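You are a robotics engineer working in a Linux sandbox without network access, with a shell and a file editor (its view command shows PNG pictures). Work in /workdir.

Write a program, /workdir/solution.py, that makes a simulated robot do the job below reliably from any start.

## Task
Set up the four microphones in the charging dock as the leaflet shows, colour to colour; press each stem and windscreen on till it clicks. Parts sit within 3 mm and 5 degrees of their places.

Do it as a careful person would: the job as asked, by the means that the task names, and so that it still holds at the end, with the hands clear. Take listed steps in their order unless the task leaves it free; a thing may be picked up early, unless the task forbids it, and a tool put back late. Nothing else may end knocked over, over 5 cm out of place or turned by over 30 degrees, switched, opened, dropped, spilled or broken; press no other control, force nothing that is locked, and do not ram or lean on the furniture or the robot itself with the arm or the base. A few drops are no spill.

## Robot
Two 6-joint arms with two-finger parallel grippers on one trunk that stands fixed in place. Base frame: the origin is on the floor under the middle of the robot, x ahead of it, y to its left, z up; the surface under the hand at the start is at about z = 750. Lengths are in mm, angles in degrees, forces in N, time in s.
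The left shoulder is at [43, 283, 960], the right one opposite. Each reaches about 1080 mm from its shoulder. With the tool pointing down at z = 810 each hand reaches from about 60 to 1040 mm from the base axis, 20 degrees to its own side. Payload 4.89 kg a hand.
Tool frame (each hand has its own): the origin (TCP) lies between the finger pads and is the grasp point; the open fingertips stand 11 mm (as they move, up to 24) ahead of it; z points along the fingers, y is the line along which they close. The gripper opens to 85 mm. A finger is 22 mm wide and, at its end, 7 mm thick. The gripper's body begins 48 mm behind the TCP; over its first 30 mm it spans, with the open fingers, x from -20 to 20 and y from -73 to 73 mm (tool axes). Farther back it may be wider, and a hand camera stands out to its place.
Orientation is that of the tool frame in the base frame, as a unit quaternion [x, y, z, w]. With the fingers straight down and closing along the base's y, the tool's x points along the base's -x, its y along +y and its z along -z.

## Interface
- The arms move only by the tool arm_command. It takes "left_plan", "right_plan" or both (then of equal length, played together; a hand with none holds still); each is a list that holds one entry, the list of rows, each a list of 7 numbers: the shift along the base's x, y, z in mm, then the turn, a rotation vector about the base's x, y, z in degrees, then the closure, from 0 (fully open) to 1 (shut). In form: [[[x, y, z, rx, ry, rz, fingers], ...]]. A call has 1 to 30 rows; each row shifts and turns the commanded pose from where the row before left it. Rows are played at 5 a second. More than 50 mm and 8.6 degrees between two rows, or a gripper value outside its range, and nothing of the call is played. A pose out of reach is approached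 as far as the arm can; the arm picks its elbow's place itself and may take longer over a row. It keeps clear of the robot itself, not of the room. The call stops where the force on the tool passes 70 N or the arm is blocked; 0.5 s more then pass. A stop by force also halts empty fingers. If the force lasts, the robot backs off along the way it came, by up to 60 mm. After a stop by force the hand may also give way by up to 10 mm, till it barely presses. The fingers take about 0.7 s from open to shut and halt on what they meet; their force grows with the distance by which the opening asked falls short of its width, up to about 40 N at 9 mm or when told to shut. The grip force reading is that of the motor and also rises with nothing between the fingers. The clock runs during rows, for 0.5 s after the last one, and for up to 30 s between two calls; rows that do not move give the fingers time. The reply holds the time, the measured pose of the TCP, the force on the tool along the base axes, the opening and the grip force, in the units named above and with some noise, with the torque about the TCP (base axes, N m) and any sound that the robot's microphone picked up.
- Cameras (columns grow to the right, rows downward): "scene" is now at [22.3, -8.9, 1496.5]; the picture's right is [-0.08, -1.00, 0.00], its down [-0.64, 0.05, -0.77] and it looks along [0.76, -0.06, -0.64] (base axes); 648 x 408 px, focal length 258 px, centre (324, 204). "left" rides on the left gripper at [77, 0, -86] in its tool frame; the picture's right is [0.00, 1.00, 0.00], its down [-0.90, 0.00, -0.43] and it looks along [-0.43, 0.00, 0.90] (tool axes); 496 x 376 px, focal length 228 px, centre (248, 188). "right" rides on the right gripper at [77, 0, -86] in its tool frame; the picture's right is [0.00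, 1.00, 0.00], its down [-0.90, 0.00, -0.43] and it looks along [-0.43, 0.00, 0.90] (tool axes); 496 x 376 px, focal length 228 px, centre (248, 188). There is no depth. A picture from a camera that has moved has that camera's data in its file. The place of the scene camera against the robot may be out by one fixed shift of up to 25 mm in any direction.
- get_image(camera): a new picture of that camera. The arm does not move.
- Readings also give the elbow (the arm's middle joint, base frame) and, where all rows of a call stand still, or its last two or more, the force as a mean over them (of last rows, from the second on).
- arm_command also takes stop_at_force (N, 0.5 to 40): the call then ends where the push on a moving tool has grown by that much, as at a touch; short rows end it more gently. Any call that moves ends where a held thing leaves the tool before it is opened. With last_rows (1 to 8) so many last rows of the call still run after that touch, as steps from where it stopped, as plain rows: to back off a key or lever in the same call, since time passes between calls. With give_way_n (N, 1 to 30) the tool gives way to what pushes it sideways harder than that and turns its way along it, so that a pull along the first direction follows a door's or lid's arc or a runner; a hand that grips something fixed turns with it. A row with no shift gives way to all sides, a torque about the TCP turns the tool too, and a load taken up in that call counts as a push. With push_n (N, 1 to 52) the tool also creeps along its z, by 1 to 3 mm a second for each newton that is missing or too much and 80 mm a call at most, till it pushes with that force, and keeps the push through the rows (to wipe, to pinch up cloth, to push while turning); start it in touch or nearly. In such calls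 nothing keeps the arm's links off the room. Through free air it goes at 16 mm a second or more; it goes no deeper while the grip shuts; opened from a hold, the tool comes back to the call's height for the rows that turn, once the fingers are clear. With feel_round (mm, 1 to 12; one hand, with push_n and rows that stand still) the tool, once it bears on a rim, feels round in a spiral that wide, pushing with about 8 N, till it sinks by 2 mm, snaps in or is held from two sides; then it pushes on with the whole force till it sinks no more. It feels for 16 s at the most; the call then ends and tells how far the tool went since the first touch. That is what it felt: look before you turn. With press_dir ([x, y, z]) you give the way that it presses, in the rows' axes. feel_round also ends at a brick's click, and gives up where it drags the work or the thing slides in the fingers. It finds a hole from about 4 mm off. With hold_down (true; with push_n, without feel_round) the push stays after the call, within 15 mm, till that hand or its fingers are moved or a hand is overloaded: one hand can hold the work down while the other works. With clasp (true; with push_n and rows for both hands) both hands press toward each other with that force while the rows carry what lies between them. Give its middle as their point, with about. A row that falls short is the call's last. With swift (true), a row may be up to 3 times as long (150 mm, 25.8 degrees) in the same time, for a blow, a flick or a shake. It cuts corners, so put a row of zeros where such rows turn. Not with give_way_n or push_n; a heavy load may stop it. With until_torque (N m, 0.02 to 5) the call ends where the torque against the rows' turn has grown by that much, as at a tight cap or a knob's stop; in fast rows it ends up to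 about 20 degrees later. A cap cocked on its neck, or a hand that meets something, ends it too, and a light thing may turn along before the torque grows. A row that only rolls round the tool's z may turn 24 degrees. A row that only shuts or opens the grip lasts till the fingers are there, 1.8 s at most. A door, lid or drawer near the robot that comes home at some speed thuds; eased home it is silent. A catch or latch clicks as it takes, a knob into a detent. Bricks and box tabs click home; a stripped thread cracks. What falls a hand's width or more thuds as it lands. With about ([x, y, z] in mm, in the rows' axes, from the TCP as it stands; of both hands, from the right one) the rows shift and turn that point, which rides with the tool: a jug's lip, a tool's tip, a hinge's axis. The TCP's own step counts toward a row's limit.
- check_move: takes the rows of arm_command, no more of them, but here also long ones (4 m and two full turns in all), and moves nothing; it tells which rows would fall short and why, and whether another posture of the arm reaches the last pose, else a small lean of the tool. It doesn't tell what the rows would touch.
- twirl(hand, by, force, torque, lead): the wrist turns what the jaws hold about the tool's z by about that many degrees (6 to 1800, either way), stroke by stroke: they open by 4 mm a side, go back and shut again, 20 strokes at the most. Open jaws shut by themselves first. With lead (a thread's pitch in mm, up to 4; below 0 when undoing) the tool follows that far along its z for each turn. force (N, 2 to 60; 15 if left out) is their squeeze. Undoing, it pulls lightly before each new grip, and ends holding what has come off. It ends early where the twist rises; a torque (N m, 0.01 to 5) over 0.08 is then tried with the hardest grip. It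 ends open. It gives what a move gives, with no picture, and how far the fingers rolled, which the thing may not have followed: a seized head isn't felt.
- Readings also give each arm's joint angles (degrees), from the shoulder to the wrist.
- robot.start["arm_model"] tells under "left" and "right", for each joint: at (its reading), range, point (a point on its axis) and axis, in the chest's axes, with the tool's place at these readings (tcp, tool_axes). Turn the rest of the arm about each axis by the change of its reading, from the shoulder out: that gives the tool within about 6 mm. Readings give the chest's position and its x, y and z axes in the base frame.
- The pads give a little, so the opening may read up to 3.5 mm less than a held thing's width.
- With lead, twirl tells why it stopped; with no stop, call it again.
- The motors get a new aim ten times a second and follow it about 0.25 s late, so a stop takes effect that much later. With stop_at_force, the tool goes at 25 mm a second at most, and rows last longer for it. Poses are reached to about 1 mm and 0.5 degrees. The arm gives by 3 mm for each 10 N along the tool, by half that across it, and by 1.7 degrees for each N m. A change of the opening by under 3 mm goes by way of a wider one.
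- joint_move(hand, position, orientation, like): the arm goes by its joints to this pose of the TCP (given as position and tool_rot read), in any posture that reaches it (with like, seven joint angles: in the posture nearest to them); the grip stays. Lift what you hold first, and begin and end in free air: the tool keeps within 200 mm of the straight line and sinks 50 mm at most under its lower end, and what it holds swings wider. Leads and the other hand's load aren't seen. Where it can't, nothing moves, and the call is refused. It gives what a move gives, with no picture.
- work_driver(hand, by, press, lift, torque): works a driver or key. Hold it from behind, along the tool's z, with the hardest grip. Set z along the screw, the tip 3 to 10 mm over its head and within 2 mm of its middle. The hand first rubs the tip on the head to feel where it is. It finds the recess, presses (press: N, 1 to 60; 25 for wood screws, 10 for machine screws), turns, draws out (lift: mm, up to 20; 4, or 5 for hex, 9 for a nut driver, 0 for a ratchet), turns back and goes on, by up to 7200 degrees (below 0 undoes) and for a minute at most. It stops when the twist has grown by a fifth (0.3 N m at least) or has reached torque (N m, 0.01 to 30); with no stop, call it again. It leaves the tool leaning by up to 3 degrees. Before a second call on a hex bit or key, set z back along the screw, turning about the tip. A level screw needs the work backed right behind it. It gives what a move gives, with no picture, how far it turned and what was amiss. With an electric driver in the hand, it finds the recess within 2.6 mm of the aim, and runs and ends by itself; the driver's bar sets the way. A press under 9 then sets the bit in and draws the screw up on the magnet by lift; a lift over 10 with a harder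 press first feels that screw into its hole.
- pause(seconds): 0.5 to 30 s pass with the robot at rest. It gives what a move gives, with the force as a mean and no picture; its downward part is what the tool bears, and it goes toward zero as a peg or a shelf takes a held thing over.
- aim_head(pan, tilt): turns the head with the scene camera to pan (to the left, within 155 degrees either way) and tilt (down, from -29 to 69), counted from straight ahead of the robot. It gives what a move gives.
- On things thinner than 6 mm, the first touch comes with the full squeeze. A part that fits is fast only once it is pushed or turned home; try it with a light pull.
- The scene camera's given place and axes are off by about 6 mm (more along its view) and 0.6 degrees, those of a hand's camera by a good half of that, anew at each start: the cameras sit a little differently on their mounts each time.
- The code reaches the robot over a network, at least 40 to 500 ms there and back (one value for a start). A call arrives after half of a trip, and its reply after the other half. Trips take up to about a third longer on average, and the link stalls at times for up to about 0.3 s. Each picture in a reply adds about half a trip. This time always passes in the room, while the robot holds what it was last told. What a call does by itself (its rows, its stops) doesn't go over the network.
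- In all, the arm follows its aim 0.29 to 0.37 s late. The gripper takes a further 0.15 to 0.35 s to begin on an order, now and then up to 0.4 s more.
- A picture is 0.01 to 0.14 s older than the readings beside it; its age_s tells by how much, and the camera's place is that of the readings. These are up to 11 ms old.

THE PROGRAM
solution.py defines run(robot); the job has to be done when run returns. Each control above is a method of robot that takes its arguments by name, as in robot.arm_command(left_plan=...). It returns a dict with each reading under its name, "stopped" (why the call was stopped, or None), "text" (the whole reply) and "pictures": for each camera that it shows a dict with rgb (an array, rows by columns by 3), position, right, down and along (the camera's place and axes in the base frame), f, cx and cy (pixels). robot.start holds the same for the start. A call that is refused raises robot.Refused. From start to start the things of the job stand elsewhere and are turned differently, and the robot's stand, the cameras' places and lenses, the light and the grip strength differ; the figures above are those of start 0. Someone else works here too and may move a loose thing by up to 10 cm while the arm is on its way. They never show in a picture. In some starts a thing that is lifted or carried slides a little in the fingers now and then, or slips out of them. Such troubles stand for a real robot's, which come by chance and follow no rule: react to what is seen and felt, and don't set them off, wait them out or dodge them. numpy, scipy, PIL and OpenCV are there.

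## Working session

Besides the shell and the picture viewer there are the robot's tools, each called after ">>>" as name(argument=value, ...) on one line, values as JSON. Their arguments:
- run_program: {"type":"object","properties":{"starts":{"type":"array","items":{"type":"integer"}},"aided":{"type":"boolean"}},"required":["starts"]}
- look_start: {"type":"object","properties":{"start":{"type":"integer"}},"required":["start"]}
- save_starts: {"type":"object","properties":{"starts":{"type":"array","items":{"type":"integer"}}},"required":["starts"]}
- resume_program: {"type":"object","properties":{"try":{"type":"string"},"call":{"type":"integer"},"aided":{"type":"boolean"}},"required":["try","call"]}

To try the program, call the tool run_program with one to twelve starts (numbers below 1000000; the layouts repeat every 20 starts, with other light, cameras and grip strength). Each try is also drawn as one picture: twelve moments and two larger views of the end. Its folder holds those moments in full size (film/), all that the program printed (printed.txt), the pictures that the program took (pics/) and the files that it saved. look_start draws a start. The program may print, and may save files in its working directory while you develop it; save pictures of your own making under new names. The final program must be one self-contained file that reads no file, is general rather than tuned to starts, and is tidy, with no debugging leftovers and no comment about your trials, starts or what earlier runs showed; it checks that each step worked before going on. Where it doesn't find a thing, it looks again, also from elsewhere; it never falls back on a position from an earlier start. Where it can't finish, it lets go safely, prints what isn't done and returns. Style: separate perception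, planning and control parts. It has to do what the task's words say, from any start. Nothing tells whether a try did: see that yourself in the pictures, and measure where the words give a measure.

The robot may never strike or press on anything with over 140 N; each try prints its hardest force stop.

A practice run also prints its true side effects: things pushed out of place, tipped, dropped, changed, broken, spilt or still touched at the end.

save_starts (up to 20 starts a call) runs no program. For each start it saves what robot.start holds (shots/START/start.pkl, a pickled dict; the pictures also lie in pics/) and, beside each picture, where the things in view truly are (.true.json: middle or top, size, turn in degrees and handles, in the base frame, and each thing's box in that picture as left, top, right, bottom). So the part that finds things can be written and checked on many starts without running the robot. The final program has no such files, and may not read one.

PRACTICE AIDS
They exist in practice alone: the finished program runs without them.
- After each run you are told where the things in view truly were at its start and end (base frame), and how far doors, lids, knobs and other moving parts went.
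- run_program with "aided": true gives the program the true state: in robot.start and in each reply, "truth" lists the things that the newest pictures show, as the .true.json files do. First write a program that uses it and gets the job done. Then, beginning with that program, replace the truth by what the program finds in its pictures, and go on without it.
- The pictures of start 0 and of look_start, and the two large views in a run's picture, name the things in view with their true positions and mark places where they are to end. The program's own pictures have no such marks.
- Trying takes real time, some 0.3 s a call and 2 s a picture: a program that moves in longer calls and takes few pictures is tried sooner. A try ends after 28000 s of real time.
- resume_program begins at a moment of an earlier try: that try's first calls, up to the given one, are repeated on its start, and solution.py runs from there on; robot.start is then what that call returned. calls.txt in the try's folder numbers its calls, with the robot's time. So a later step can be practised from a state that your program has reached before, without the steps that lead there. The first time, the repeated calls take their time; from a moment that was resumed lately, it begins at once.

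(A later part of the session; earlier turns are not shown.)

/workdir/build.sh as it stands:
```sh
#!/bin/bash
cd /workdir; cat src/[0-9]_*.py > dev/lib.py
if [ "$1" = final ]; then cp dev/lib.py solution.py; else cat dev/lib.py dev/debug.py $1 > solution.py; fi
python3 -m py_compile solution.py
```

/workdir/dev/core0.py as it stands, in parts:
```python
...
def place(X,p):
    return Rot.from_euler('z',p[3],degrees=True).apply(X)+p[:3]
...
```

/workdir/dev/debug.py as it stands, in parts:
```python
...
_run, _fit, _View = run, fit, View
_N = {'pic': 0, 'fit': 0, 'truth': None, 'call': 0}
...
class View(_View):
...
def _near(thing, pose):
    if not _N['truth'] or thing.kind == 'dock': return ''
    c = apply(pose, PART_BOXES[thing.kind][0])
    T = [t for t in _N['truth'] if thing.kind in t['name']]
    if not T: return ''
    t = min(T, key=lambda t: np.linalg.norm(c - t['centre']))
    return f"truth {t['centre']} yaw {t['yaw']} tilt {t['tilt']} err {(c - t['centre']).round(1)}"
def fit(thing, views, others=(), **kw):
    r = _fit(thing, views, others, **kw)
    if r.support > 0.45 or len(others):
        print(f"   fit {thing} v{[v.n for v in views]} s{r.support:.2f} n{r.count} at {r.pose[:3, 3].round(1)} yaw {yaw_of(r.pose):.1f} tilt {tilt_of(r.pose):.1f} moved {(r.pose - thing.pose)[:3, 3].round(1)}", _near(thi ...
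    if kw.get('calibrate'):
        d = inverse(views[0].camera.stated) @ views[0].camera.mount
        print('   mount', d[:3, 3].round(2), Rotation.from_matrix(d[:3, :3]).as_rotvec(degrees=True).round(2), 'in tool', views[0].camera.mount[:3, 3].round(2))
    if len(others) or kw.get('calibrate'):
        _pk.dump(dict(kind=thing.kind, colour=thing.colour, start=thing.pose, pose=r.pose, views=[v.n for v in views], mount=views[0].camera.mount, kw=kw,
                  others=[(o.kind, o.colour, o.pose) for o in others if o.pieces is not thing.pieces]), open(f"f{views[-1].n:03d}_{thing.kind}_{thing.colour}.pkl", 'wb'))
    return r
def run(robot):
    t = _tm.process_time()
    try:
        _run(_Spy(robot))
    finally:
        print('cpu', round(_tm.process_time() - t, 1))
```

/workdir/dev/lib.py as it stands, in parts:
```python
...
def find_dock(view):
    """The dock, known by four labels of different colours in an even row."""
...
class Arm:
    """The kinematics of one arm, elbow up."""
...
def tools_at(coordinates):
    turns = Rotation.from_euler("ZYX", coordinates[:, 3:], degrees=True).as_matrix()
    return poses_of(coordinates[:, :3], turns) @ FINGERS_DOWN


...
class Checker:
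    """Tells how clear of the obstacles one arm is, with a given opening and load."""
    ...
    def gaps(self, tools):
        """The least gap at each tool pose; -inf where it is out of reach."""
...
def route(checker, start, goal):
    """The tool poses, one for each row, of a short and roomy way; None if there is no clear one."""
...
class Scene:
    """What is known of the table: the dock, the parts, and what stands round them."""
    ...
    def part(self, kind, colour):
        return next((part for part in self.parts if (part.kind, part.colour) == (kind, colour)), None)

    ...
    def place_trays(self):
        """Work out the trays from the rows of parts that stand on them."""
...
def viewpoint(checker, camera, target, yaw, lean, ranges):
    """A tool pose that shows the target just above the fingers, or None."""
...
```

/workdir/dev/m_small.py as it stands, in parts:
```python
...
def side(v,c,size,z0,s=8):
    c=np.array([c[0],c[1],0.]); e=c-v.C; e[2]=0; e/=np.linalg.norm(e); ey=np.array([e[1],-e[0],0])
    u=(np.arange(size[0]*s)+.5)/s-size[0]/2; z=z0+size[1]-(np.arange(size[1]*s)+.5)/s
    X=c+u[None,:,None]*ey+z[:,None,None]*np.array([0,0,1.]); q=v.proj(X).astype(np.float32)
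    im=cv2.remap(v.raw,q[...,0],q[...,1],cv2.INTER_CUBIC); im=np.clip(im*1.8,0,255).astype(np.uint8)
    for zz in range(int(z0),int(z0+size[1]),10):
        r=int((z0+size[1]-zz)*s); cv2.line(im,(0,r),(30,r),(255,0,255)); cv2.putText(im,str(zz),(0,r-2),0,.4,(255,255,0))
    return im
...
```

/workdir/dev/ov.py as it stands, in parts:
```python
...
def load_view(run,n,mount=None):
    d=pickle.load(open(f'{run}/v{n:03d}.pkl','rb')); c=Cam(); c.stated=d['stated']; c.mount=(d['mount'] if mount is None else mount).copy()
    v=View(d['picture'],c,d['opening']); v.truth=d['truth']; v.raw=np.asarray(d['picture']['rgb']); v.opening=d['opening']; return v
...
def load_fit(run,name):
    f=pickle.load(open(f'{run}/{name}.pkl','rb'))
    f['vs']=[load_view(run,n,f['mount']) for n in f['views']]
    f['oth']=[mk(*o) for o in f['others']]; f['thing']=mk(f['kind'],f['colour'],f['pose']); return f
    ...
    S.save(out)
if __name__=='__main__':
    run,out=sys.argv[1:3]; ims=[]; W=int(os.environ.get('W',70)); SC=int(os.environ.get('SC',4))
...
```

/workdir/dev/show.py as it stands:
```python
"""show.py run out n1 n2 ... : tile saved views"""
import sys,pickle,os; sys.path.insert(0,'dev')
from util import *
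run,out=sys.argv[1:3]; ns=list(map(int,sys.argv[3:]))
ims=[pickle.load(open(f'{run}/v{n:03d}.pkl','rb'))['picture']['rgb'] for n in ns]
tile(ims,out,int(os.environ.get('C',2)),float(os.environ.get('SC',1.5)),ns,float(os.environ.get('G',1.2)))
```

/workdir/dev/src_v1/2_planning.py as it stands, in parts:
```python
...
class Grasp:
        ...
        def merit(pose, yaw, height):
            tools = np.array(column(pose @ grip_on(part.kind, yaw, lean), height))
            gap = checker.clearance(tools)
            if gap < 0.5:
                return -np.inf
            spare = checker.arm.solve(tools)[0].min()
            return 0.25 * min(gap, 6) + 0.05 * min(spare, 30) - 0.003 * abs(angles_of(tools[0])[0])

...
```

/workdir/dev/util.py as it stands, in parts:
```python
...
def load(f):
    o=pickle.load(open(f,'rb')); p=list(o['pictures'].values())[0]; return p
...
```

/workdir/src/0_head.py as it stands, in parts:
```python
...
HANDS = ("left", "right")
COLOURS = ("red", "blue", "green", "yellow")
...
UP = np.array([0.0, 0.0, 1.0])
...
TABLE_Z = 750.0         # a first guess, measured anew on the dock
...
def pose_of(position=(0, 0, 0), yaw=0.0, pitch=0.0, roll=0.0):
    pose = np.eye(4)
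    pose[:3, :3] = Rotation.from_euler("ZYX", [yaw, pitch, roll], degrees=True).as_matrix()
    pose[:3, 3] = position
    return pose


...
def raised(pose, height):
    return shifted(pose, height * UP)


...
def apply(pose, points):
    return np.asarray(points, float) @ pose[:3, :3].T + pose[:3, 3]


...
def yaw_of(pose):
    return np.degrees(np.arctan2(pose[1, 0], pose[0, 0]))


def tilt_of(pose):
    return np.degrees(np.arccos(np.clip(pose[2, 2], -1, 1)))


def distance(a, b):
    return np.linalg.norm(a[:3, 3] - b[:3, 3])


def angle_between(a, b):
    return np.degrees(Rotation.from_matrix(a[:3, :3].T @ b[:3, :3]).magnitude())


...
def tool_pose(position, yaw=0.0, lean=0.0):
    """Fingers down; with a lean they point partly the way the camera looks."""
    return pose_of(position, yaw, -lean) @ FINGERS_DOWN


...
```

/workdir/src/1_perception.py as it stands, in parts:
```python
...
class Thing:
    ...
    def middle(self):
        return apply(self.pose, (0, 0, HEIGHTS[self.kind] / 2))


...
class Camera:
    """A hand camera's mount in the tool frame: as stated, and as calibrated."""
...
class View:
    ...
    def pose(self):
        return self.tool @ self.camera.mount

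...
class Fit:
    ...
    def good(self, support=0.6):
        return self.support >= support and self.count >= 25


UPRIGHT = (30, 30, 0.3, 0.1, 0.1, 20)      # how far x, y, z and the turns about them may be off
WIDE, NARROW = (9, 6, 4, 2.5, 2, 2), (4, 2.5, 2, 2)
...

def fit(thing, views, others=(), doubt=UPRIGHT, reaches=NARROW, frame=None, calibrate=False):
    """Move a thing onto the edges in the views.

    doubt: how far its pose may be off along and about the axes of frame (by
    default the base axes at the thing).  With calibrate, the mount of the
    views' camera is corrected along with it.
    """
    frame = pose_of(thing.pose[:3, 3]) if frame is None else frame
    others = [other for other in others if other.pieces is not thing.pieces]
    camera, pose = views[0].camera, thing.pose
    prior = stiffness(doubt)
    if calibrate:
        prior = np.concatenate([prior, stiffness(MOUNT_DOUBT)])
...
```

```bash
cd /workdir; cat > src/4_control.py <<'EOF'


# =============================================================== control

ROWS_PER_CALL = 30
FULL_OPENING = 85.0
STILL = np.zeros(6)


class Trouble(Exception):
    """A step did not work."""


class Hand:
    """One arm with its gripper and camera."""

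    def __init__(self, robot, name):
        self.robot, self.name = robot, name
        self.arm = Arm(name, robot.start)
        self.aim = FULL_OPENING     # the opening that the next rows ask for
        self.load = None            # the part between the fingers
        self.in_hand = None         # its pose in the tool frame
        self.clicked = False
        self.read(robot.start)
        self.camera = Camera(robot.start["pictures"][name], self.pose)

    def read(self, reply):
        self.pose = pose_of(reply[f"{self.name}_position"])
        self.pose[:3, :3] = Rotation.from_quat(reply[f"{self.name}_tool_rot"]).as_matrix()
        self.opening = reply[f"{self.name}_grip_width"]
        self.stopped = reply.get("stopped")
        self.clicked |= "snap" in str(reply.get("heard"))
        if self.load is not None:
            self.load.pose = self.pose @ self.in_hand
            if self.opening < 3 or "left the tool" in (self.stopped or ""):
                self.load = None
                raise Trouble("it slipped out of the fingers")

    def play(self, rows, **options):
        """Play rows of shift and turn; False if they were cut short."""
        rows = [[*map(float, row), 1 - self.aim / FULL_OPENING] for row in rows]
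        for first in range(0, len(rows), ROWS_PER_CALL):
            plan = {f"{self.name}_plan": [rows[first:first + ROWS_PER_CALL]]}
            try:
                self.read(self.robot.arm_command(**plan, **options))
            except self.robot.Refused as refusal:
                raise Trouble(f"a move was refused: {refusal}") from refusal
            if self.stopped:
                return False
        return True

    def follow(self, tools, rest=2):
        """Go through the tool poses, one in each row, and make sure of the last."""
        steps = zip([self.pose, *tools], tools)
        rows = [[*(b - a)[:3, 3], *Rotation.from_matrix(b[:3, :3] @ a[:3, :3].T).as_rotvec(degrees=True)]
                for a, b in steps]
        if not self.play(rows + [STILL] * rest) or distance(self.pose, tools[-1]) > 8:
            raise Trouble(f"the {self.name} hand was held up ({self.stopped or 'it fell short'})")

    def glide(self, goal):
        """A short, slow move in a straight line."""
        count = int(max(distance(self.pose, goal) / 10, angle_between(self.pose, goal) / 2)) + 1
        self.follow(list(tools_at(np.linspace(*map(self.arm.coordinates, (self.pose, goal)), count + 1)[1:])), 1)

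    def shift(self, shift, step, rest=1, **options):
        count = int(np.linalg.norm(shift) / step) + 1
        return self.play([[*np.divide(shift, count), 0, 0, 0]] * count + [STILL] * rest, **options)

    def lower(self, depth, force, step=3):
        """Go down; True if something was touched on the way."""
        return not self.shift(-depth * UP, step, rest=2, stop_at_force=force)

    def rise(self, height):
        """Go straight up, the first part slowly."""
        slow = min(height, 20.0)
        heights = [*np.linspace(0, slow, 4), *np.linspace(slow, height, int((height - slow) / 15) + 2)[1:]]
        self.follow([raised(self.pose, z) for z in heights[1:]], rest=1)

    def trim(self, point, goal):
        """Bring a point of the tool frame to the goal; the joints stick a little, so it may take tries."""
        for _ in range(3):
            error = goal - apply(self.pose, point)
            if np.linalg.norm(error[:2]) < 0.5 and abs(error[2]) < 1.5:
                return
            self.shift(0.8 * error, step=5)

    def feel_in(self):
        """Feel round for the hole on whose rim the load bears, and push it in."""
        self.play([STILL] * 3, push_n=10, feel_round=4, press_dir=[0, 0, -1])

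    def move_fingers(self, opening):
        self.aim = opening
        self.play([STILL] * 3)

    def release(self, opening):
        self.load = None
        self.move_fingers(opening)

    def look(self):
        picture = self.robot.get_image(camera=self.name)["pictures"][self.name]
        view = View(picture, self.camera, self.opening)
        self.pose = view.tool
        return view
EOF
cat > src/5_job.py <<'EOF'


# =================================================================== job

# Yaw (toward the hand's own side) and lean of the tool for the looks at one place.
CALIBRATION_LOOKS = ((0, 0), (-80, 20), (60, -10), (0, 35), (-30, -15))
SWEEP_LOOKS = ((-75, 10), (0, 15), (70, 10))
RANGES = (320, 350, 380, 420, 470)
# Places at which to look for parts, in the frame of the dock, the likeliest first.
SITES = ((0, -240), (0, 240), (-170, 0), (80, 0), (-150, -270), (-150, 270), (110, 340), (110, -340),
         (-40, 460), (-40, -460), (-300, 150), (-300, -150))


class Job:
    def __init__(self, robot):
        self.hands = {name: Hand(robot, name) for name in HANDS}
        self.arms = {name: hand.arm for name, hand in self.hands.items()}
        self.scene = Scene()

    # ---------------------------------------------------------- getting about

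    def checker(self, hand):
        if hand.load is None:
            return Checker(hand.arm, self.scene.obstacles(), max(hand.opening, hand.aim))
        obstacles = self.scene.obstacles(without=[hand.load])
        return Checker(hand.arm, obstacles, hand.opening, (hand.load.kind, hand.in_hand))

    def go(self, hand, goal):
        way = route(self.checker(hand), hand.pose, goal)
        if way is None:
            raise Trouble(f"there is no clear way for the {hand.name} hand")
        hand.follow(way)

    def park(self, hand):
        goal = tool_pose((480, hand.arm.side * 480, self.scene.table + 340))
        if distance(hand.pose, goal) > 20:
            self.go(hand, goal)

    def use(self, name):
        """One hand works at a time; the other waits at its side."""
        for hand in self.hands.values():
            if hand.name != name:
                self.park(hand)
        return self.hands[name]

    # ---------------------------------------------------------------- looking

    def look_at(self, hand, target, looks):
        """Pictures of a place from those of the directions that the hand can get to."""
        views = []
        for yaw, lean in looks:
            tool = viewpoint(self.checker(hand), hand.camera, target, yaw * hand.arm.side, lean, RANGES)
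            way = None if tool is None else route(self.checker(hand), hand.pose, tool)
            if way is not None:
                hand.follow(way)
                views.append(hand.look())
        return views

    def locate_dock(self):
        for name, x, y in (("right", 750, -80), ("right", 680, -300), ("left", 750, 150), ("left", 600, 0)):
            hand = self.use(name)
            views = self.look_at(hand, np.array([x, y, TABLE_Z]), [(0, 0), (-60, 10)][:1])
            found = views and find_dock(views[0])
            if found:
                self.scene.dock, self.scene.colours = found
                return
        raise Trouble("the dock was not found")

    def calibrate(self, hand):
        """Find the true mount of a hand's camera, and the dock with it."""
        dock = self.scene.dock
        views = self.look_at(hand, apply(dock.pose, (-30, 40 * hand.arm.side, 0)), CALIBRATION_LOOKS)
        if len(views) >= 3:
            result = fit(dock, views, (), (30, 30, 15, 0.05, 0.05, 10), (12, *WIDE), calibrate=True)
            if result.good(0.5):
                dock.pose = result.pose
                return
        raise Trouble(f"the {hand.name} camera could not be calibrated on the dock")

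    def sweep(self, target):
        """Look at a place from three sides and bring the scene up to date."""
        scene = self.scene
        hand = self.use("left" if target[1] > 0 else "right")
        hand.aim = FULL_OPENING if self.checker(hand).gaps([hand.pose])[0] > 25 else hand.aim
        views = self.look_at(hand, np.array([*target[:2], scene.table + 30]), SWEEP_LOOKS)
        if len(views) >= 2:
            update(scene, views)

    def survey(self):
        scene = self.scene
        self.locate_dock()
        for name, site in zip(("right", "left"), SITES):
            self.calibrate(self.use(name))
            self.sweep(apply(scene.dock.pose, (*site, 0)))
        for site in SITES[2:]:
            if scene.missing():
                self.sweep(apply(scene.dock.pose, (*site, 0)))
        scene.place_trays()
        scene.surveyed = True


def update(scene, views):
    pass


def run(robot):
    job = Job(robot)
    job.scene.missing = lambda: []
    job.survey()
EOF
python3 - <<'EOF'
p='/workdir/dev/debug.py'; s=open(p).read()
s=s.replace("def fit(thing, views, others=(), **kw):\n    r = _fit(thing, views, others, **kw)\n    if r.support > 0.45 or len(others):",
"def fit(thing, views, others=(), doubt=UPRIGHT, reaches=NARROW, frame=None, calibrate=False):\n    kw = dict(doubt=doubt, reaches=reaches, frame=frame, calibrate=calibrate)\n    r = _fit(thing, views, others, **kw)\n    if _N.get('quiet'): return r\n    if r.support > 0.45 or len(others):")
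s=s.replace("def run(robot):","""_search = search
def search(kind, colour, views, *a):
    _N['quiet'] = True; t = _tm.process_time()
    F = _search(kind, colour, views, *a); _N['quiet'] = False
    print(f"   search {kind} {colour} v{[v.n for v in views]} {_tm.process_time() - t:.1f}s:", [f"{p.pose[:3, 3].round(1)} y{yaw_of(p.pose):.0f} t{tilt_of(p.pose):.0f} {_near(p, p.pose)}" for p in F])
    return F
def run(robot):""")
s=s.replace("print('cpu', round(_tm.process_time() - t, 1))","print('cpu', round(_tm.process_time() - t, 1)); print('-' * 2600)")
open(p,'w').write(s)
EOF
./build.sh && echo ok
```

```text
ok
```

>>> run_program(starts=[0,2,7,17,1,10], aided=true)

```text
start 0: the program ran to its end; ended at 76 s after 36 calls; force stops 0; side effects: none; picture: runs/008_start0/film.png
truly, at the start (base frame, mm): microphone base middle [824.0, -328.0, 787.0], turned 3.0 degrees; battery pack middle [675.0, 188.0, 790.0], turned -84.0 degrees; microphone base middle [669.0, -337.0, 787.0], turned 3.0 degrees; battery pack middle [753.0, 196.0, 790.0], turned -84.0 degrees; microphone base middle [902.0, -324.0, 787.0], turned 3.0 degrees; battery pack middle [830.0, 204.0, 790.0], turned -84.0 degrees; microphone base middle [746.0, -333.0, 787.0], turned 3.0 degrees; battery pack middle [908.0, 211.0, 790.0], turned -84.0 degrees; gooseneck stem middle [761.0, 109.0, 860.0], turned -84.0 degrees; foam windscreen middle [912.0, 165.0, 790.0], turned -84.0 degrees; gooseneck stem middle [916.0, 125.0, 860.0], turned -84.0 degrees; foam windscreen middle [835.0, 158.0, 790.0], turned -84.0 degrees; gooseneck stem middle [684.0, 102.0, 860.0], turned -84.0 degrees; foam windscreen middle [757.0, 150.0, 790.0], turned -84.0 degrees; gooseneck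 stem middle [839.0, 117.0, 860.0], turned -84.0 degrees; foam windscreen middle [680.0, 142.0, 790.0], turned -84.0 degrees
truly, at the end (base frame, mm): microphone base middle [824.0, -328.0, 787.0], turned 3.0 degrees; battery pack middle [675.0, 188.0, 790.0], turned -84.0 degrees; microphone base middle [669.0, -337.0, 787.0], turned 3.0 degrees; battery pack middle [753.0, 196.0, 790.0], turned -84.0 degrees; microphone base middle [902.0, -324.0, 787.0], turned 3.0 degrees; battery pack middle [830.0, 204.0, 790.0], turned -84.0 degrees; microphone base middle [746.0, -333.0, 787.0], turned 3.0 degrees; battery pack middle [908.0, 211.0, 790.0], turned -84.0 degrees; gooseneck stem middle [761.0, 109.0, 860.0], turned -84.0 degrees; foam windscreen middle [912.0, 165.0, 790.0], turned -84.0 degrees; gooseneck stem middle [916.0, 125.0, 860.0], turned -84.0 degrees; foam windscreen middle [835.0, 158.0, 790.0], turned -84.0 degrees; gooseneck stem middle [684.0, 102.0, 860.0], turned -84.0 degrees; foam windscreen middle [757.0, 150.0, 790.0], turned -84.0 degrees; gooseneck stem middle [839.0, 117.0, 860.0], turned -84.0 degrees; foam windscreen middle [680.0, 142.0, 790.0], turned -84.0 degrees
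------------------------------------------------------------------------------------------------------------------------------------------------------------------------------------------------------------------------------------------------------------------------------------------------------------------------------------------------------------------------------------------------------------------------------------------------------------------------------------------------------------------------------------------------------------------------------------------------------------------------------------------------------------------------------------------------------------------------------------------------------------------------------------------------------------------------------------------------------------------------------------------------------------------------------------------------------------------------------------------------------------------------------------------------------------------------------------------------------------------------------------------------------------------------------------------------------------------------------------------------------------------------------------------------------------------------------------------------------------------------------------------------------------------------------------------------------------------------------------------------------------------------------------------------------------------------------------------------------------------------------------------------------------------------------------------------------------------------------------------------------------------------------------------------------------------------------------------------------------------------------------------------------------------------------------------------------------------------------------------------------------------------------------------------------------------------------------------------------------------------------------------------------------------------------------------------------------------------------------------------------------------------------------------------------------------------------------------------------------------------------------------------------------------------------------------------------------------------------------------------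---------------------------------------------------------------------------------------------------

start 2: the program ran to its end; ended at 81 s after 36 calls; force stops 0; side effects: none; picture: runs/008_start2/film.png
truly, at the start (base frame, mm): microphone base middle [819.0, -324.0, 787.0], turned 0.0 degrees; battery pack middle [670.0, 195.0, 790.0], turned -93.0 degrees; microphone base middle [663.0, -325.0, 787.0], turned 0.0 degrees; battery pack middle [748.0, 191.0, 790.0], turned -93.0 degrees; microphone base middle [897.0, -324.0, 787.0], turned 0.0 degrees; battery pack middle [860.0, 132.0, 790.0], turned 101.0 degrees; microphone base middle [741.0, -324.0, 787.0], turned 0.0 degrees; battery pack middle [903.0, 183.0, 790.0], turned -93.0 degrees; gooseneck stem middle [743.0, 104.0, 860.0], turned -93.0 degrees; foam windscreen middle [901.0, 137.0, 790.0], turned -93.0 degrees; gooseneck stem middle [899.0, 96.0, 860.0], turned -93.0 degrees; foam windscreen middle [823.0, 141.0, 790.0], turned -93.0 degrees; gooseneck stem middle [665.0, 108.0, 860.0], turned -93.0 degrees; foam windscreen middle [745.0, 145.0, 790.0], turned -93.0 degrees; gooseneck stem middle [821.0, 100.0, 860.0], turned -93.0 degrees; foam windscreen middle [667.0, 149.0, 790.0], turned -93.0 degrees
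truly, at the end (base frame, mm): microphone base middle [819.0, -324.0, 787.0], turned 0.0 degrees; battery pack middle [670.0, 195.0, 790.0], turned -93.0 degrees; microphone base middle [663.0, -325.0, 787.0], turned 0.0 degrees; battery pack middle [748.0, 191.0, 790.0], turned -93.0 degrees; microphone base middle [897.0, -324.0, 787.0], turned 0.0 degrees; battery pack middle [860.0, 132.0, 790.0], turned 101.0 degrees; microphone base middle [741.0, -324.0, 787.0], turned 0.0 degrees; battery pack middle [903.0, 183.0, 790.0], turned -93.0 degrees; gooseneck stem middle [743.0, 104.0, 860.0], turned -93.0 degrees; foam windscreen middle [901.0, 137.0, 790.0], turned -93.0 degrees; gooseneck stem middle [899.0, 96.0, 860.0], turned -93.0 degrees; foam windscreen middle [823.0, 141.0, 790.0], turned -93.0 degrees; gooseneck stem middle [665.0, 108.0, 860.0], turned -93.0 degrees; foam windscreen middle [745.0, 145.0, 790.0], turned -93.0 degrees; gooseneck stem middle [821.0, 100.0, 860.0], turned -93.0 degrees; foam windscreen middle [667.0, 149.0, 790.0], turned -93.0 degrees
--------------------------------------------------------------------------------------------------------------------------------------------------------------------------------------------------------------------------------------------------------------------------------------------------------------------------------------------------------------------------------------------------------------------------------------------------------------------------------------------------------------------------------------------------------------------------------------------------------------------------------------------------------------------------------------------------------------------------------------------------------------------------------------------------------------------------------------------------------------------------------------------------------------------------------------------------------------------------------------------------------------------------------------------------------------------------------------------------------------------------------------------------------------------------------------------------------------------------------------------------------------------------------------------------------------------------------------------------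-------------------------------------------------------------------------------------------------------------------------------------------------------------------------------------------------------------------------------------------------------------------------------------------------------------------------------------------------------------------------------------------------------------------------------------------------------------------------------------------------------------------------------------------------------------------------------------------------------------------------------------------------------------------------------------------------------------------------------------------------------------------------------------------------------------------------------------------------------------------------------------------------------------------------------------------------------------------------------------------------------------------------------------------------------------------------------------------------------------------------------------------------------------------------------------------------------------------------------------------------

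start 7: the program ran to its end; ended at 81 s after 36 calls; force stops 0; side effects: none; picture: runs/008_start7/film.png
truly, at the start (base frame, mm): microphone base middle [843.0, -333.0, 787.0], turned -1.0 degrees; battery pack middle [692.0, 184.0, 790.0], turned -85.0 degrees; microphone base middle [687.0, -330.0, 787.0], turned -1.0 degrees; battery pack middle [770.0, 191.0, 790.0], turned -85.0 degrees; microphone base middle [921.0, -334.0, 787.0], turned -1.0 degrees; battery pack middle [847.0, 199.0, 790.0], turned -85.0 degrees; microphone base middle [765.0, -345.0, 787.0], turned -176.0 degrees; battery pack middle [925.0, 206.0, 790.0], turned -85.0 degrees; gooseneck stem middle [778.0, 105.0, 860.0], turned -85.0 degrees; foam windscreen middle [929.0, 160.0, 790.0], turned -85.0 degrees; gooseneck stem middle [933.0, 119.0, 860.0], turned -85.0 degrees; foam windscreen middle [851.0, 153.0, 790.0], turned -85.0 degrees; gooseneck stem middle [700.0, 98.0, 860.0], turned -85.0 degrees; foam windscreen middle [774.0, 146.0, 790.0], turned -85.0 degrees; gooseneck stem middle [855.0, 112.0, 860.0], turned -85.0 degrees; foam windscreen middle [696.0, 138.0, 790.0], turned -85.0 degrees
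truly, at the end (base frame, mm): microphone base middle [843.0, -333.0, 787.0], turned -1.0 degrees; battery pack middle [692.0, 184.0, 790.0], turned -85.0 degrees; microphone base middle [687.0, -330.0, 787.0], turned -1.0 degrees; battery pack middle [770.0, 191.0, 790.0], turned -85.0 degrees; microphone base middle [921.0, -334.0, 787.0], turned -1.0 degrees; battery pack middle [847.0, 199.0, 790.0], turned -85.0 degrees; microphone base middle [765.0, -345.0, 787.0], turned -176.0 degrees; battery pack middle [925.0, 206.0, 790.0], turned -85.0 degrees; gooseneck stem middle [778.0, 105.0, 860.0], turned -85.0 degrees; foam windscreen middle [929.0, 160.0, 790.0], turned -85.0 degrees; gooseneck stem middle [933.0, 119.0, 860.0], turned -85.0 degrees; foam windscreen middle [851.0, 153.0, 790.0], turned -85.0 degrees; gooseneck stem middle [700.0, 98.0, 860.0], turned -85.0 degrees; foam windscreen middle [774.0, 146.0, 790.0], turned -85.0 degrees; gooseneck stem middle [855.0, 112.0, 860.0], turned -85.0 degrees; foam windscreen middle [696.0, 138.0, 790.0], turned -85.0 degrees
--------------------------------------------------------------------------------------------------------------------------------------------------------------------------------------------------------------------------------------------------------------------------------------------------------------------------------------------------------------------------------------------------------------------------------------------------------------------------------------------------------------------------------------------------------------------------------------------------------------------------------------------------------------------------------------------------------------------------------------------------------------------------------------------------------------------------------------------------------------------------------------------------------------------------------------------------------------------------------------------------------------------------------------------------------------------------------------------------------------------------------------------------------------------------------------------------------------------------------------------------------------------------------------------------------------------------------------------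-------------------------------------------------------------------------------------------------------------------------------------------------------------------------------------------------------------------------------------------------------------------------------------------------------------------------------------------------------------------------------------------------------------------------------------------------------------------------------------------------------------------------------------------------------------------------------------------------------------------------------------------------------------------------------------------------------------------------------------------------------------------------------------------------------------------------------------------------------------------------------------------------------------------------------------------------------------------------------------------------------------------------------------------------------------------------------------------------------------------------------------------------------------------------------------------------------------------------------------------------------

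start 17: the program ran to its end; ended at 75 s after 36 calls; force stops 0; side effects: none; picture: runs/008_start17/film.png
truly, at the start (base frame, mm): microphone base middle [825.0, -128.0, 787.0], turned 4.0 degrees; battery pack middle [702.0, 383.0, 790.0], turned -90.0 degrees; microphone base middle [669.0, -141.0, 787.0], turned 4.0 degrees; battery pack middle [780.0, 383.0, 790.0], turned -90.0 degrees; microphone base middle [903.0, -122.0, 787.0], turned 4.0 degrees; battery pack middle [858.0, 382.0, 790.0], turned -90.0 degrees; microphone base middle [747.0, -134.0, 787.0], turned 4.0 degrees; battery pack middle [936.0, 382.0, 790.0], turned -90.0 degrees; gooseneck stem middle [779.0, 296.0, 860.0], turned -90.0 degrees; foam windscreen middle [935.0, 336.0, 790.0], turned -90.0 degrees; gooseneck stem middle [935.0, 295.0, 860.0], turned -90.0 degrees; foam windscreen middle [857.0, 336.0, 790.0], turned -90.0 degrees; gooseneck stem middle [701.0, 296.0, 860.0], turned -90.0 degrees; foam windscreen middle [779.0, 337.0, 790.0], turned -90.0 degrees; gooseneck stem middle [857.0, 295.0, 860.0], turned -90.0 degrees; foam windscreen middle [701.0, 337.0, 790.0], turned -90.0 degrees
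truly, at the end (base frame, mm): microphone base middle [825.0, -128.0, 787.0], turned 4.0 degrees; battery pack middle [702.0, 383.0, 790.0], turned -90.0 degrees; microphone base middle [669.0, -141.0, 787.0], turned 4.0 degrees; battery pack middle [780.0, 383.0, 790.0], turned -90.0 degrees; microphone base middle [903.0, -122.0, 787.0], turned 4.0 degrees; battery pack middle [858.0, 382.0, 790.0], turned -90.0 degrees; microphone base middle [747.0, -134.0, 787.0], turned 4.0 degrees; battery pack middle [936.0, 382.0, 790.0], turned -90.0 degrees; gooseneck stem middle [779.0, 296.0, 860.0], turned -90.0 degrees; foam windscreen middle [935.0, 336.0, 790.0], turned -90.0 degrees; gooseneck stem middle [935.0, 295.0, 860.0], turned -90.0 degrees; foam windscreen middle [857.0, 336.0, 790.0], turned -90.0 degrees; gooseneck stem middle [701.0, 296.0, 860.0], turned -90.0 degrees; foam windscreen middle [779.0, 337.0, 790.0], turned -90.0 degrees; gooseneck stem middle [857.0, 295.0, 860.0], turned -90.0 degrees; foam windscreen middle [701.0, 337.0, 790.0], turned -90.0 degrees
-------------------------------------------------------------------------------------------------------------------------------------------------------------------------------------------------------------------------------------------------------------------------------------------------------------------------------------------------------------------------------------------------------------------------------------------------------------------------------------------------------------------------------------------------------------------------------------------------------------------------------------------------------------------------------------------------------------------------------------------------------------------------------------------------------------------------------------------------------------------------------------------------------------------------------------------------------------------------------------------------------------------------------------------------------------------------------------------------------------------------------------------------------------------------------------------------------------------------------------------------------------------------------------------------------------------------------------------------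--------------------------------------------------------------------------------------------------------------------------------------------------------------------------------------------------------------------------------------------------------------------------------------------------------------------------------------------------------------------------------------------------------------------------------------------------------------------------------------------------------------------------------------------------------------------------------------------------------------------------------------------------------------------------------------------------------------------------------------------------------------------------------------------------------------------------------------------------------------------------------------------------------------------------------------------------------------------------------------------------------------------------------------------------------------------------------------------------------------------------------------------------------------------------------------------------------------------------------------------------

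start 1: the program ran to its end; ended at 71 s after 34 calls; force stops 0; side effects: none; picture: runs/008_start1/film.png
truly, at the start (base frame, mm): microphone base middle [858.0, -432.0, 787.0], turned 1.0 degrees; battery pack middle [696.0, 114.0, 790.0], turned -97.0 degrees; microphone base middle [702.0, -434.0, 787.0], turned 1.0 degrees; battery pack middle [774.0, 104.0, 790.0], turned -97.0 degrees; microphone base middle [936.0, -431.0, 787.0], turned 1.0 degrees; battery pack middle [851.0, 95.0, 790.0], turned -97.0 degrees; microphone base middle [780.0, -433.0, 787.0], turned 1.0 degrees; battery pack middle [929.0, 85.0, 790.0], turned -97.0 degrees; gooseneck stem middle [763.0, 18.0, 860.0], turned -97.0 degrees; foam windscreen middle [923.0, 40.0, 790.0], turned -97.0 degrees; gooseneck stem middle [918.0, -1.0, 860.0], turned -97.0 degrees; foam windscreen middle [846.0, 49.0, 790.0], turned -97.0 degrees; gooseneck stem middle [686.0, 27.0, 860.0], turned -97.0 degrees; foam windscreen middle [768.0, 58.0, 790.0], turned -97.0 degrees; gooseneck stem middle [841.0, 8.0, 860.0], turned -97.0 degrees; foam windscreen middle [691.0, 68.0, 790.0], turned -97.0 degrees
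truly, at the end (base frame, mm): microphone base middle [858.0, -432.0, 787.0], turned 1.0 degrees; battery pack middle [696.0, 114.0, 790.0], turned -97.0 degrees; microphone base middle [702.0, -434.0, 787.0], turned 1.0 degrees; battery pack middle [774.0, 104.0, 790.0], turned -97.0 degrees; microphone base middle [936.0, -431.0, 787.0], turned 1.0 degrees; battery pack middle [851.0, 95.0, 790.0], turned -97.0 degrees; microphone base middle [780.0, -433.0, 787.0], turned 1.0 degrees; battery pack middle [929.0, 85.0, 790.0], turned -97.0 degrees; gooseneck stem middle [763.0, 18.0, 860.0], turned -97.0 degrees; foam windscreen middle [923.0, 40.0, 790.0], turned -97.0 degrees; gooseneck stem middle [918.0, -1.0, 860.0], turned -97.0 degrees; foam windscreen middle [846.0, 49.0, 790.0], turned -97.0 degrees; gooseneck stem middle [686.0, 27.0, 860.0], turned -97.0 degrees; foam windscreen middle [768.0, 58.0, 790.0], turned -97.0 degrees; gooseneck stem middle [841.0, 8.0, 860.0], turned -97.0 degrees; foam windscreen middle [691.0, 68.0, 790.0], turned -97.0 degrees
------------------------------------------------------------------------------------------------------------------------------------------------------------------------------------------------------------------------------------------------------------------------------------------------------------------------------------------------------------------------------------------------------------------------------------------------------------------------------------------------------------------------------------------------------------------------------------------------------------------------------------------------------------------------------------------------------------------------------------------------------------------------------------------------------------------------------------------------------------------------------------------------------------------------------------------------------------------------------------------------------------------------------------------------------------------------------------------------------------------------------------------------------------------------------------------------------------------------------------------------------------------------------------------------------------------------------------------------------------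---------------------------------------------------------------------------------------------------------------------------------------------------------------------------------------------------------------------------------------------------------------------------------------------------------------------------------------------------------------------------------------------------------------------------------------------------------------------------------------------------------------------------------------------------------------------------------------------------------------------------------------------------------------------------------------------------------------------------------------------------------------------------------------------------------------------------------------------------------------------------------------------------------------------------------------------------------------------------------------------------------------------------------------------------------------------------------------------------------------------------------------------------------------------------------------------------------------------------------------

start 10: the program ran to its end; ended at 86 s after 36 calls; force stops 0; side effects: none; picture: runs/008_start10/film.png
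truly, at the start (base frame, mm): microphone base middle [789.0, -418.0, 787.0], turned 2.0 degrees; battery pack middle [626.0, 98.0, 790.0], turned -88.0 degrees; microphone base middle [633.0, -423.0, 787.0], turned 2.0 degrees; battery pack middle [704.0, 100.0, 790.0], turned -88.0 degrees; microphone base middle [867.0, -415.0, 787.0], turned 2.0 degrees; battery pack middle [782.0, 102.0, 790.0], turned -88.0 degrees; microphone base middle [711.0, -421.0, 787.0], turned 2.0 degrees; battery pack middle [860.0, 104.0, 790.0], turned -88.0 degrees; gooseneck stem middle [707.0, 13.0, 860.0], turned -88.0 degrees; foam windscreen middle [862.0, 58.0, 790.0], turned -88.0 degrees; gooseneck stem middle [863.0, 17.0, 860.0], turned -88.0 degrees; foam windscreen middle [784.0, 56.0, 790.0], turned -88.0 degrees; gooseneck stem middle [629.0, 11.0, 860.0], turned -88.0 degrees; foam windscreen middle [706.0, 54.0, 790.0], turned -88.0 degrees; gooseneck stem middle [785.0, 15.0, 860.0], turned -88.0 degrees; foam windscreen middle [628.0, 52.0, 790.0], turned -88.0 degrees
truly, at the end (base frame, mm): microphone base middle [789.0, -418.0, 787.0], turned 2.0 degrees; battery pack middle [626.0, 98.0, 790.0], turned -88.0 degrees; microphone base middle [633.0, -423.0, 787.0], turned 2.0 degrees; battery pack middle [704.0, 100.0, 790.0], turned -88.0 degrees; microphone base middle [867.0, -415.0, 787.0], turned 2.0 degrees; battery pack middle [782.0, 102.0, 790.0], turned -88.0 degrees; microphone base middle [711.0, -421.0, 787.0], turned 2.0 degrees; battery pack middle [860.0, 104.0, 790.0], turned -88.0 degrees; gooseneck stem middle [707.0, 13.0, 860.0], turned -88.0 degrees; foam windscreen middle [862.0, 58.0, 790.0], turned -88.0 degrees; gooseneck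 stem middle [863.0, 17.0, 860.0], turned -88.0 degrees; foam windscreen middle [784.0, 56.0, 790.0], turned -88.0 degrees; gooseneck stem middle [629.0, 11.0, 860.0], turned -88.0 degrees; foam windscreen middle [706.0, 54.0, 790.0], turned -88.0 degrees; gooseneck stem middle [785.0, 15.0, 860.0], turned -88.0 degrees; foam windscreen middle [628.0, 52.0, 790.0], turned -88.0 degrees
-------------------------------------------------------------------------------------------------------------------------------------------------------------------------------------------------------------------------------------------------------------------------------------------------------------------------------------------------------------------------------------------------------------------------------------------------------------------------------------------------------------------------------------------------------------------------------------------------------------------------------------------------------------------------------------------------------------------------------------------------------------------------------------------------------------------------------------------------------------------------------------------------------------------------------------------------------------------------------------------------------------------------------------------------------------------------------------------------------------------------------------------------------------------------------------------------------------------------------------------------------------------------------------------------------------------------------------------------------------------------------------------------------------------------------------------------------------------------------------------------------------------------------------------------------------------------------------------------------------------------------------------------------------------------------------------------------------------------------------------------------------------------------------------------------------------------------------------------------------------------------------------------------------------------------------------------------------------------------------------------------------------------------------------------------------------------------------------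--------------------------------------------------------------------------------------------------------------------------------------------------------------------------------------------------------------------------------------------------------------------------------------------------------------------------------------------------------------------------------------------------------------------------------------------------------------------------------------------------------
```

```bash
cd /workdir; grep -h "mount\|fit dock" runs/008_start*/printed.txt | grep -v "v\[[0-9]\]" | cut -c1-150; cat > dev/t_search.py <<'EOF'
import sys,time; sys.path.insert(0,'dev')
from ov import *
def truth_err(t,views):
    T=[x for v in views for x in v.truth or [] if t.kind in x['name']]
    if not T: return np.full(3,99.),0
    x=min(T,key=lambda x:np.linalg.norm(t.middle-x['centre'])); return (t.middle-x['centre']).round(1),x['tilt']
def survey_views(run):
    N=[int(f[-7:-4]) for f in sorted(glob.glob(run+'/v*.pkl'))]
    docks=sorted(glob.glob(run+'/f*_dock_*.pkl'))[:2]; D=[load_fit(run,os.path.basename(d)[:-4]) for d in docks]
    return [(d['thing'],[load_view(run,n) for n in N[N.index(d['views'][-1])+1:][:3] if n not in D[1]['views']]) for d in D]
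if __name__=='__main__':
  for run in sys.argv[1:]:
    sc=Scene(); print(run); t0=time.time()
    for sc.dock,views in survey_views(run):
        print('  views',len(views))
        for kind in ('base','stem','windscreen','battery'):
            out=[]
            for colour in COLOURS if kind!='battery' else [None]:
                if kind!='battery' and sc.part(kind,colour): continue
                F=search(kind,colour,views,[sc.dock]+sc.parts,sc.table,sc.on_table)
                for t in F[:1 if colour else 9]:
                    e,tt=truth_err(t,views)
                    out.append(f"{(colour or '')[:1]} s{t.merit[0]:.2f} n{t.merit[1]} e{np.linalg.norm(e[:2]):.1f},{e[2]:.1f}"+(f" t{tilt_of(t.pose):.0f}" if tilt_of(t.pose)>1 else '')+(f" BAD{t.middle.round()}" if np.abs(e).max()>4 else ''))
                sc.parts+=F[:1 if colour else 4]
            if out: print('    ',kind[:4],' | '.join(out))
    print('  found',len(sc.parts),'t',round(time.time()-t0))
EOF
python3 dev/t_search.py runs/008_start{0,2,7} > /tmp/o1 & python3 dev/t_search.py runs/008_start{17,1,10} > /tmp/o2; wait; cat /tmp/o1 /tmp/o2; python3 dev/show.py runs/008_start2 /tmp/a.png $(ls runs/008_start2/v*.pkl | sed 's/.*v0*\([0-9]*\).pkl/\1/' | sed -n '7,9p;15,17p') ; C=3 SC=1 python3 dev/show.py runs/008_start2 /tmp/a.png $(ls runs/008_start2/v*.pkl | sed 's/.*v0*\([0-9]*\).pkl/\1/' | sed -n '7,9p;15,17p')
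```

```text
   fit dock v[5, 7, 9, 11, 13] s1.00 n3440 at [806.  -84.9 771.3] yaw 0.2 tilt 0.0 moved [-3.2 -0.6  3.8]  pred 
   mount [-1.22 -0.91 -4.67] [ 0.07  0.14 -0.33] in tool [ 79.53  -1.02 -89.72]
   fit dock v[22, 24, 26, 28, 30] s0.98 n3464 at [805.8 -85.4 772.4] yaw 0.2 tilt 0.0 moved [-0.2 -0.5  1.1]  pred 
   mount [-1.06 -1.24  2.19] [ 0.1   0.23 -0.12] in tool [ 77.08  -0.67 -84.79]
   fit dock v[5, 7, 9, 11, 13] s0.95 n3466 at [ 806.2 -185.9  771.2] yaw 0.1 tilt 0.0 moved [-0.1 -2.   7.3]  pred 
   mount [-0.27  1.09 -4.79] [-0.2  -0.33 -0.44] in tool [ 77.98  -0.67 -90.69]
   fit dock v[22, 24, 26, 28] s0.96 n2507 at [ 806.3 -185.6  772.3] yaw 0.0 tilt 0.0 moved [0.1 0.3 1.1]  pred 
   mount [-0.39  2.95 -8.1 ] [-0.06 -0.08 -0.39] in tool [ 77.32  -0.89 -95.98]
   fit dock v[5, 7, 9, 11, 13] s0.99 n3523 at [ 755.6 -185.5  771.4] yaw 0.1 tilt 0.1 moved [ 1.  -1.9 -2.3]  pred 
   mount [-1.85 -0.02  1.9 ] [-0.05  0.03 -0.11] in tool [ 76.42  -1.79 -84.33]
   fit dock v[22, 24, 26, 28, 30] s0.96 n3474 at [ 755.9 -185.9  772.4] yaw 0.1 tilt 0.1 moved [ 0.3 -0.3  1.1]  pred 
   mount [ 1.21 -1.37 -1.11] [0.07 0.12 0.19] in tool [ 78.52   1.11 -87.31]
   fit dock v[5, 7, 9, 11, 13] s0.99 n3441 at [806.3 115.1 771.2] yaw 0.2 tilt 0.1 moved [ 6.2 -4.6 -1.4]  pred 
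   mount [-4.94  2.78  3.44] [-0.23  0.09  0.07] in tool [ 72.02  -4.57 -83.79]
   fit dock v[22, 24, 26, 28, 30] s0.97 n3388 at [806.3 115.  772.6] yaw -0.0 tilt 0.1 moved [ 0.  -0.1  1.3]  pred 
   mount [-0.02 -1.89 -5.82] [-0.14 -0.04  0.15] in tool [ 80.71   0.18 -91.44]
   fit dock v[5, 7, 9, 11, 13] s1.00 n3451 at [805.3 -85.6 770.9] yaw 0.3 tilt 0.0 moved [ 0.6  1.4 -1. ]  pred 
   mount [-0.02 -0.65  1.44] [-0.16  0.24  0.05] in tool [ 76.67  -0.42 -84.52]
   fit dock v[22, 24, 26, 28, 30] s0.96 n3408 at [805.9 -85.8 772.7] yaw 0.3 tilt 0.0 moved [ 0.7 -0.2  1.7]  pred 
   mount [-5.   4.1 -2.8] [ 0.05  0.3  -0.55] in tool [ 74.61  -5.1  -91.4 ]
   fit dock v[5, 7, 9, 11, 13] s1.00 n3442 at [805.9 -84.7 771.9] yaw 0.0 tilt 0.0 moved [ 6.1  6.2 -3.6]  pred 
   mount [3.64 3.93 5.98] [-0.01  0.42  0.07] in tool [ 71.07   3.85 -82.2 ]
   fit dock v[22, 24, 26, 28, 30] s0.98 n3379 at [806.  -84.8 772.9] yaw 0.1 tilt 0.0 moved [ 0.1 -0.2  1. ]  pred 
   mount [-1.06  1.54 -5.92] [ 0.02 -0.09 -0.04] in tool [ 78.37  -1.06 -93.01]
runs/008_start0
  views 3
     base r s1.00 n880 e0.8,-0.2 | b s0.99 n1001 e0.2,-0.2 | g s0.70 n692 e0.4,-0.6
  views 3
     stem r s0.96 n463 e0.1,0.9 | b s0.99 n362 e0.3,0.7 | g s0.92 n518 e0.9,0.7 | y s0.92 n462 e0.3,0.8
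     wind r s0.98 n150 e0.8,0.2 | b s0.99 n154 e0.7,0.3 | g s0.82 n151 e0.4,0.4 | y s0.94 n187 e0.8,0.3
     batt  s0.86 n265 e0.7,0.6 |  s0.83 n257 e0.6,0.3 |  s0.77 n263 e0.5,0.3 |  s0.82 n220 e261.7,-9.3 t133 BAD[915. -51. 781.] |  s0.63 n333 e0.7,31.1 t176 BAD[831. 204. 821.] |  s0.63 n267 e2.1,31.3 t175 BAD[906. 210. 821.]
  found 15 t 42
runs/008_start2
  views 3
     wind b s0.67 n123 e355.9,13.9 t22 BAD[1005. -203.  804.]
     batt  s0.61 n372 e464.2,-0.5 t32 BAD[ 662. -288.  790.]
  views 3
     stem b s0.95 n415 e0.8,1.3 | g s0.88 n507 e1.6,1.0 | y s0.87 n430 e1.2,1.2
     wind r s0.84 n147 e0.3,0.6 | g s0.73 n161 e1.3,0.6 | y s0.93 n182 e2.1,0.8
     batt  s0.76 n301 e2.2,0.9 |  s0.76 n236 e1.0,0.6 |  s0.72 n281 e179.4,29.5 t129 BAD[918. -38. 819.]
  found 11 t 50
runs/008_start7
  views 3
     base r s1.00 n847 e0.5,-0.0
     batt  s0.65 n359 e475.8,0.3 t32 BAD[ 687. -292.  790.]
  views 3
     stem r s0.93 n434 e0.5,1.3 | b s0.97 n318 e0.7,1.4 | g s0.89 n417 e0.3,1.4 | y s0.93 n418 e0.5,1.2
     wind r s0.98 n127 e0.5,0.9 | b s0.97 n150 e0.4,0.9 | g s0.91 n139 e0.4,1.0 | y s0.92 n174 e0.7,0.9
     batt  s0.84 n296 e0.5,1.0 |  s0.78 n296 e0.4,1.0 |  s0.76 n272 e0.4,1.0 |  s0.82 n227 e0.9,1.0 |  s0.84 n196 e256.4,-8.2 t133 BAD[914. -50. 782.] |  s0.63 n317 e2.2,31.0 t172 BAD[848. 197. 821.] |  s0.65 n268 e167.5,-11.1 t136 BAD[834.  32. 779.]
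  found 14 t 37
runs/008_start17
  views 3
     base b s0.99 n1029 e1.2,-0.9 | y s1.00 n875 e0.9,-0.8
     wind y s0.66 n150 e413.5,14.2 t44 BAD[1017.  -69.  804.]
  views 3
     stem r s0.89 n432 e0.5,1.0 | b s0.98 n339 e0.9,1.2 | g s0.88 n456 e0.7,1.0 | y s0.88 n466 e0.9,1.1
     wind r s0.97 n130 e0.7,0.5 | b s0.97 n154 e1.0,0.6 | g s0.89 n141 e0.8,0.6
     batt  s0.85 n307 e0.2,1.0 |  s0.81 n302 e0.5,0.7 |  s0.85 n227 e0.7,0.4 |  s0.74 n273 e0.6,0.5 |  s0.85 n219 e233.7,-9.0 t133 BAD[915. 149. 781.] |  s0.62 n269 e1.6,31.6 t173 BAD[934. 381. 822.]
  found 14 t 37
runs/008_start1
  views 3
  views 3
     stem r s0.89 n441 e0.9,0.6 | b s0.88 n365 e1.3,0.7 | g s0.89 n484 e0.2,0.6 | y s0.91 n371 e0.4,0.5
     wind r s0.99 n146 e0.9,0.1 | b s0.97 n149 e0.2,0.2 | g s0.88 n147 e0.7,0.3 | y s0.97 n174 e0.6,0.2
     batt  s0.84 n333 e1.1,0.4 |  s0.82 n288 e1.1,0.3 |  s0.73 n233 e0.7,0.2 |  s0.84 n210 e236.9,-7.6 t133 BAD[ 914. -151.  782.] |  s0.66 n268 e164.7,-12.4 t135 BAD[835. -69. 778.] |  s0.61 n313 e1.0,31.2 t177 BAD[852.  95. 821.]
  found 12 t 36
runs/008_start10
  views 3
     base b s0.61 n1012 e1.1,-0.8 | g s0.96 n683 e0.4,-0.4
  views 3
     stem r s0.81 n464 e0.3,0.9 | b s0.97 n359 e0.4,1.0 | g s0.83 n518 e0.7,1.0
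     wind r s0.99 n150 e0.7,0.4 | b s0.94 n154 e0.6,0.6 | g s0.84 n153 e0.6,0.5 | y s0.92 n186 e0.9,0.5
     batt  s0.73 n300 e0.9,0.8 |  s0.66 n301 e1.1,0.4 |  s0.75 n311 e0.4,0.3 t3 |  s0.80 n239 e255.3,-8.3 t132 BAD[ 864. -151.  782.]
  found 13 t 42
```

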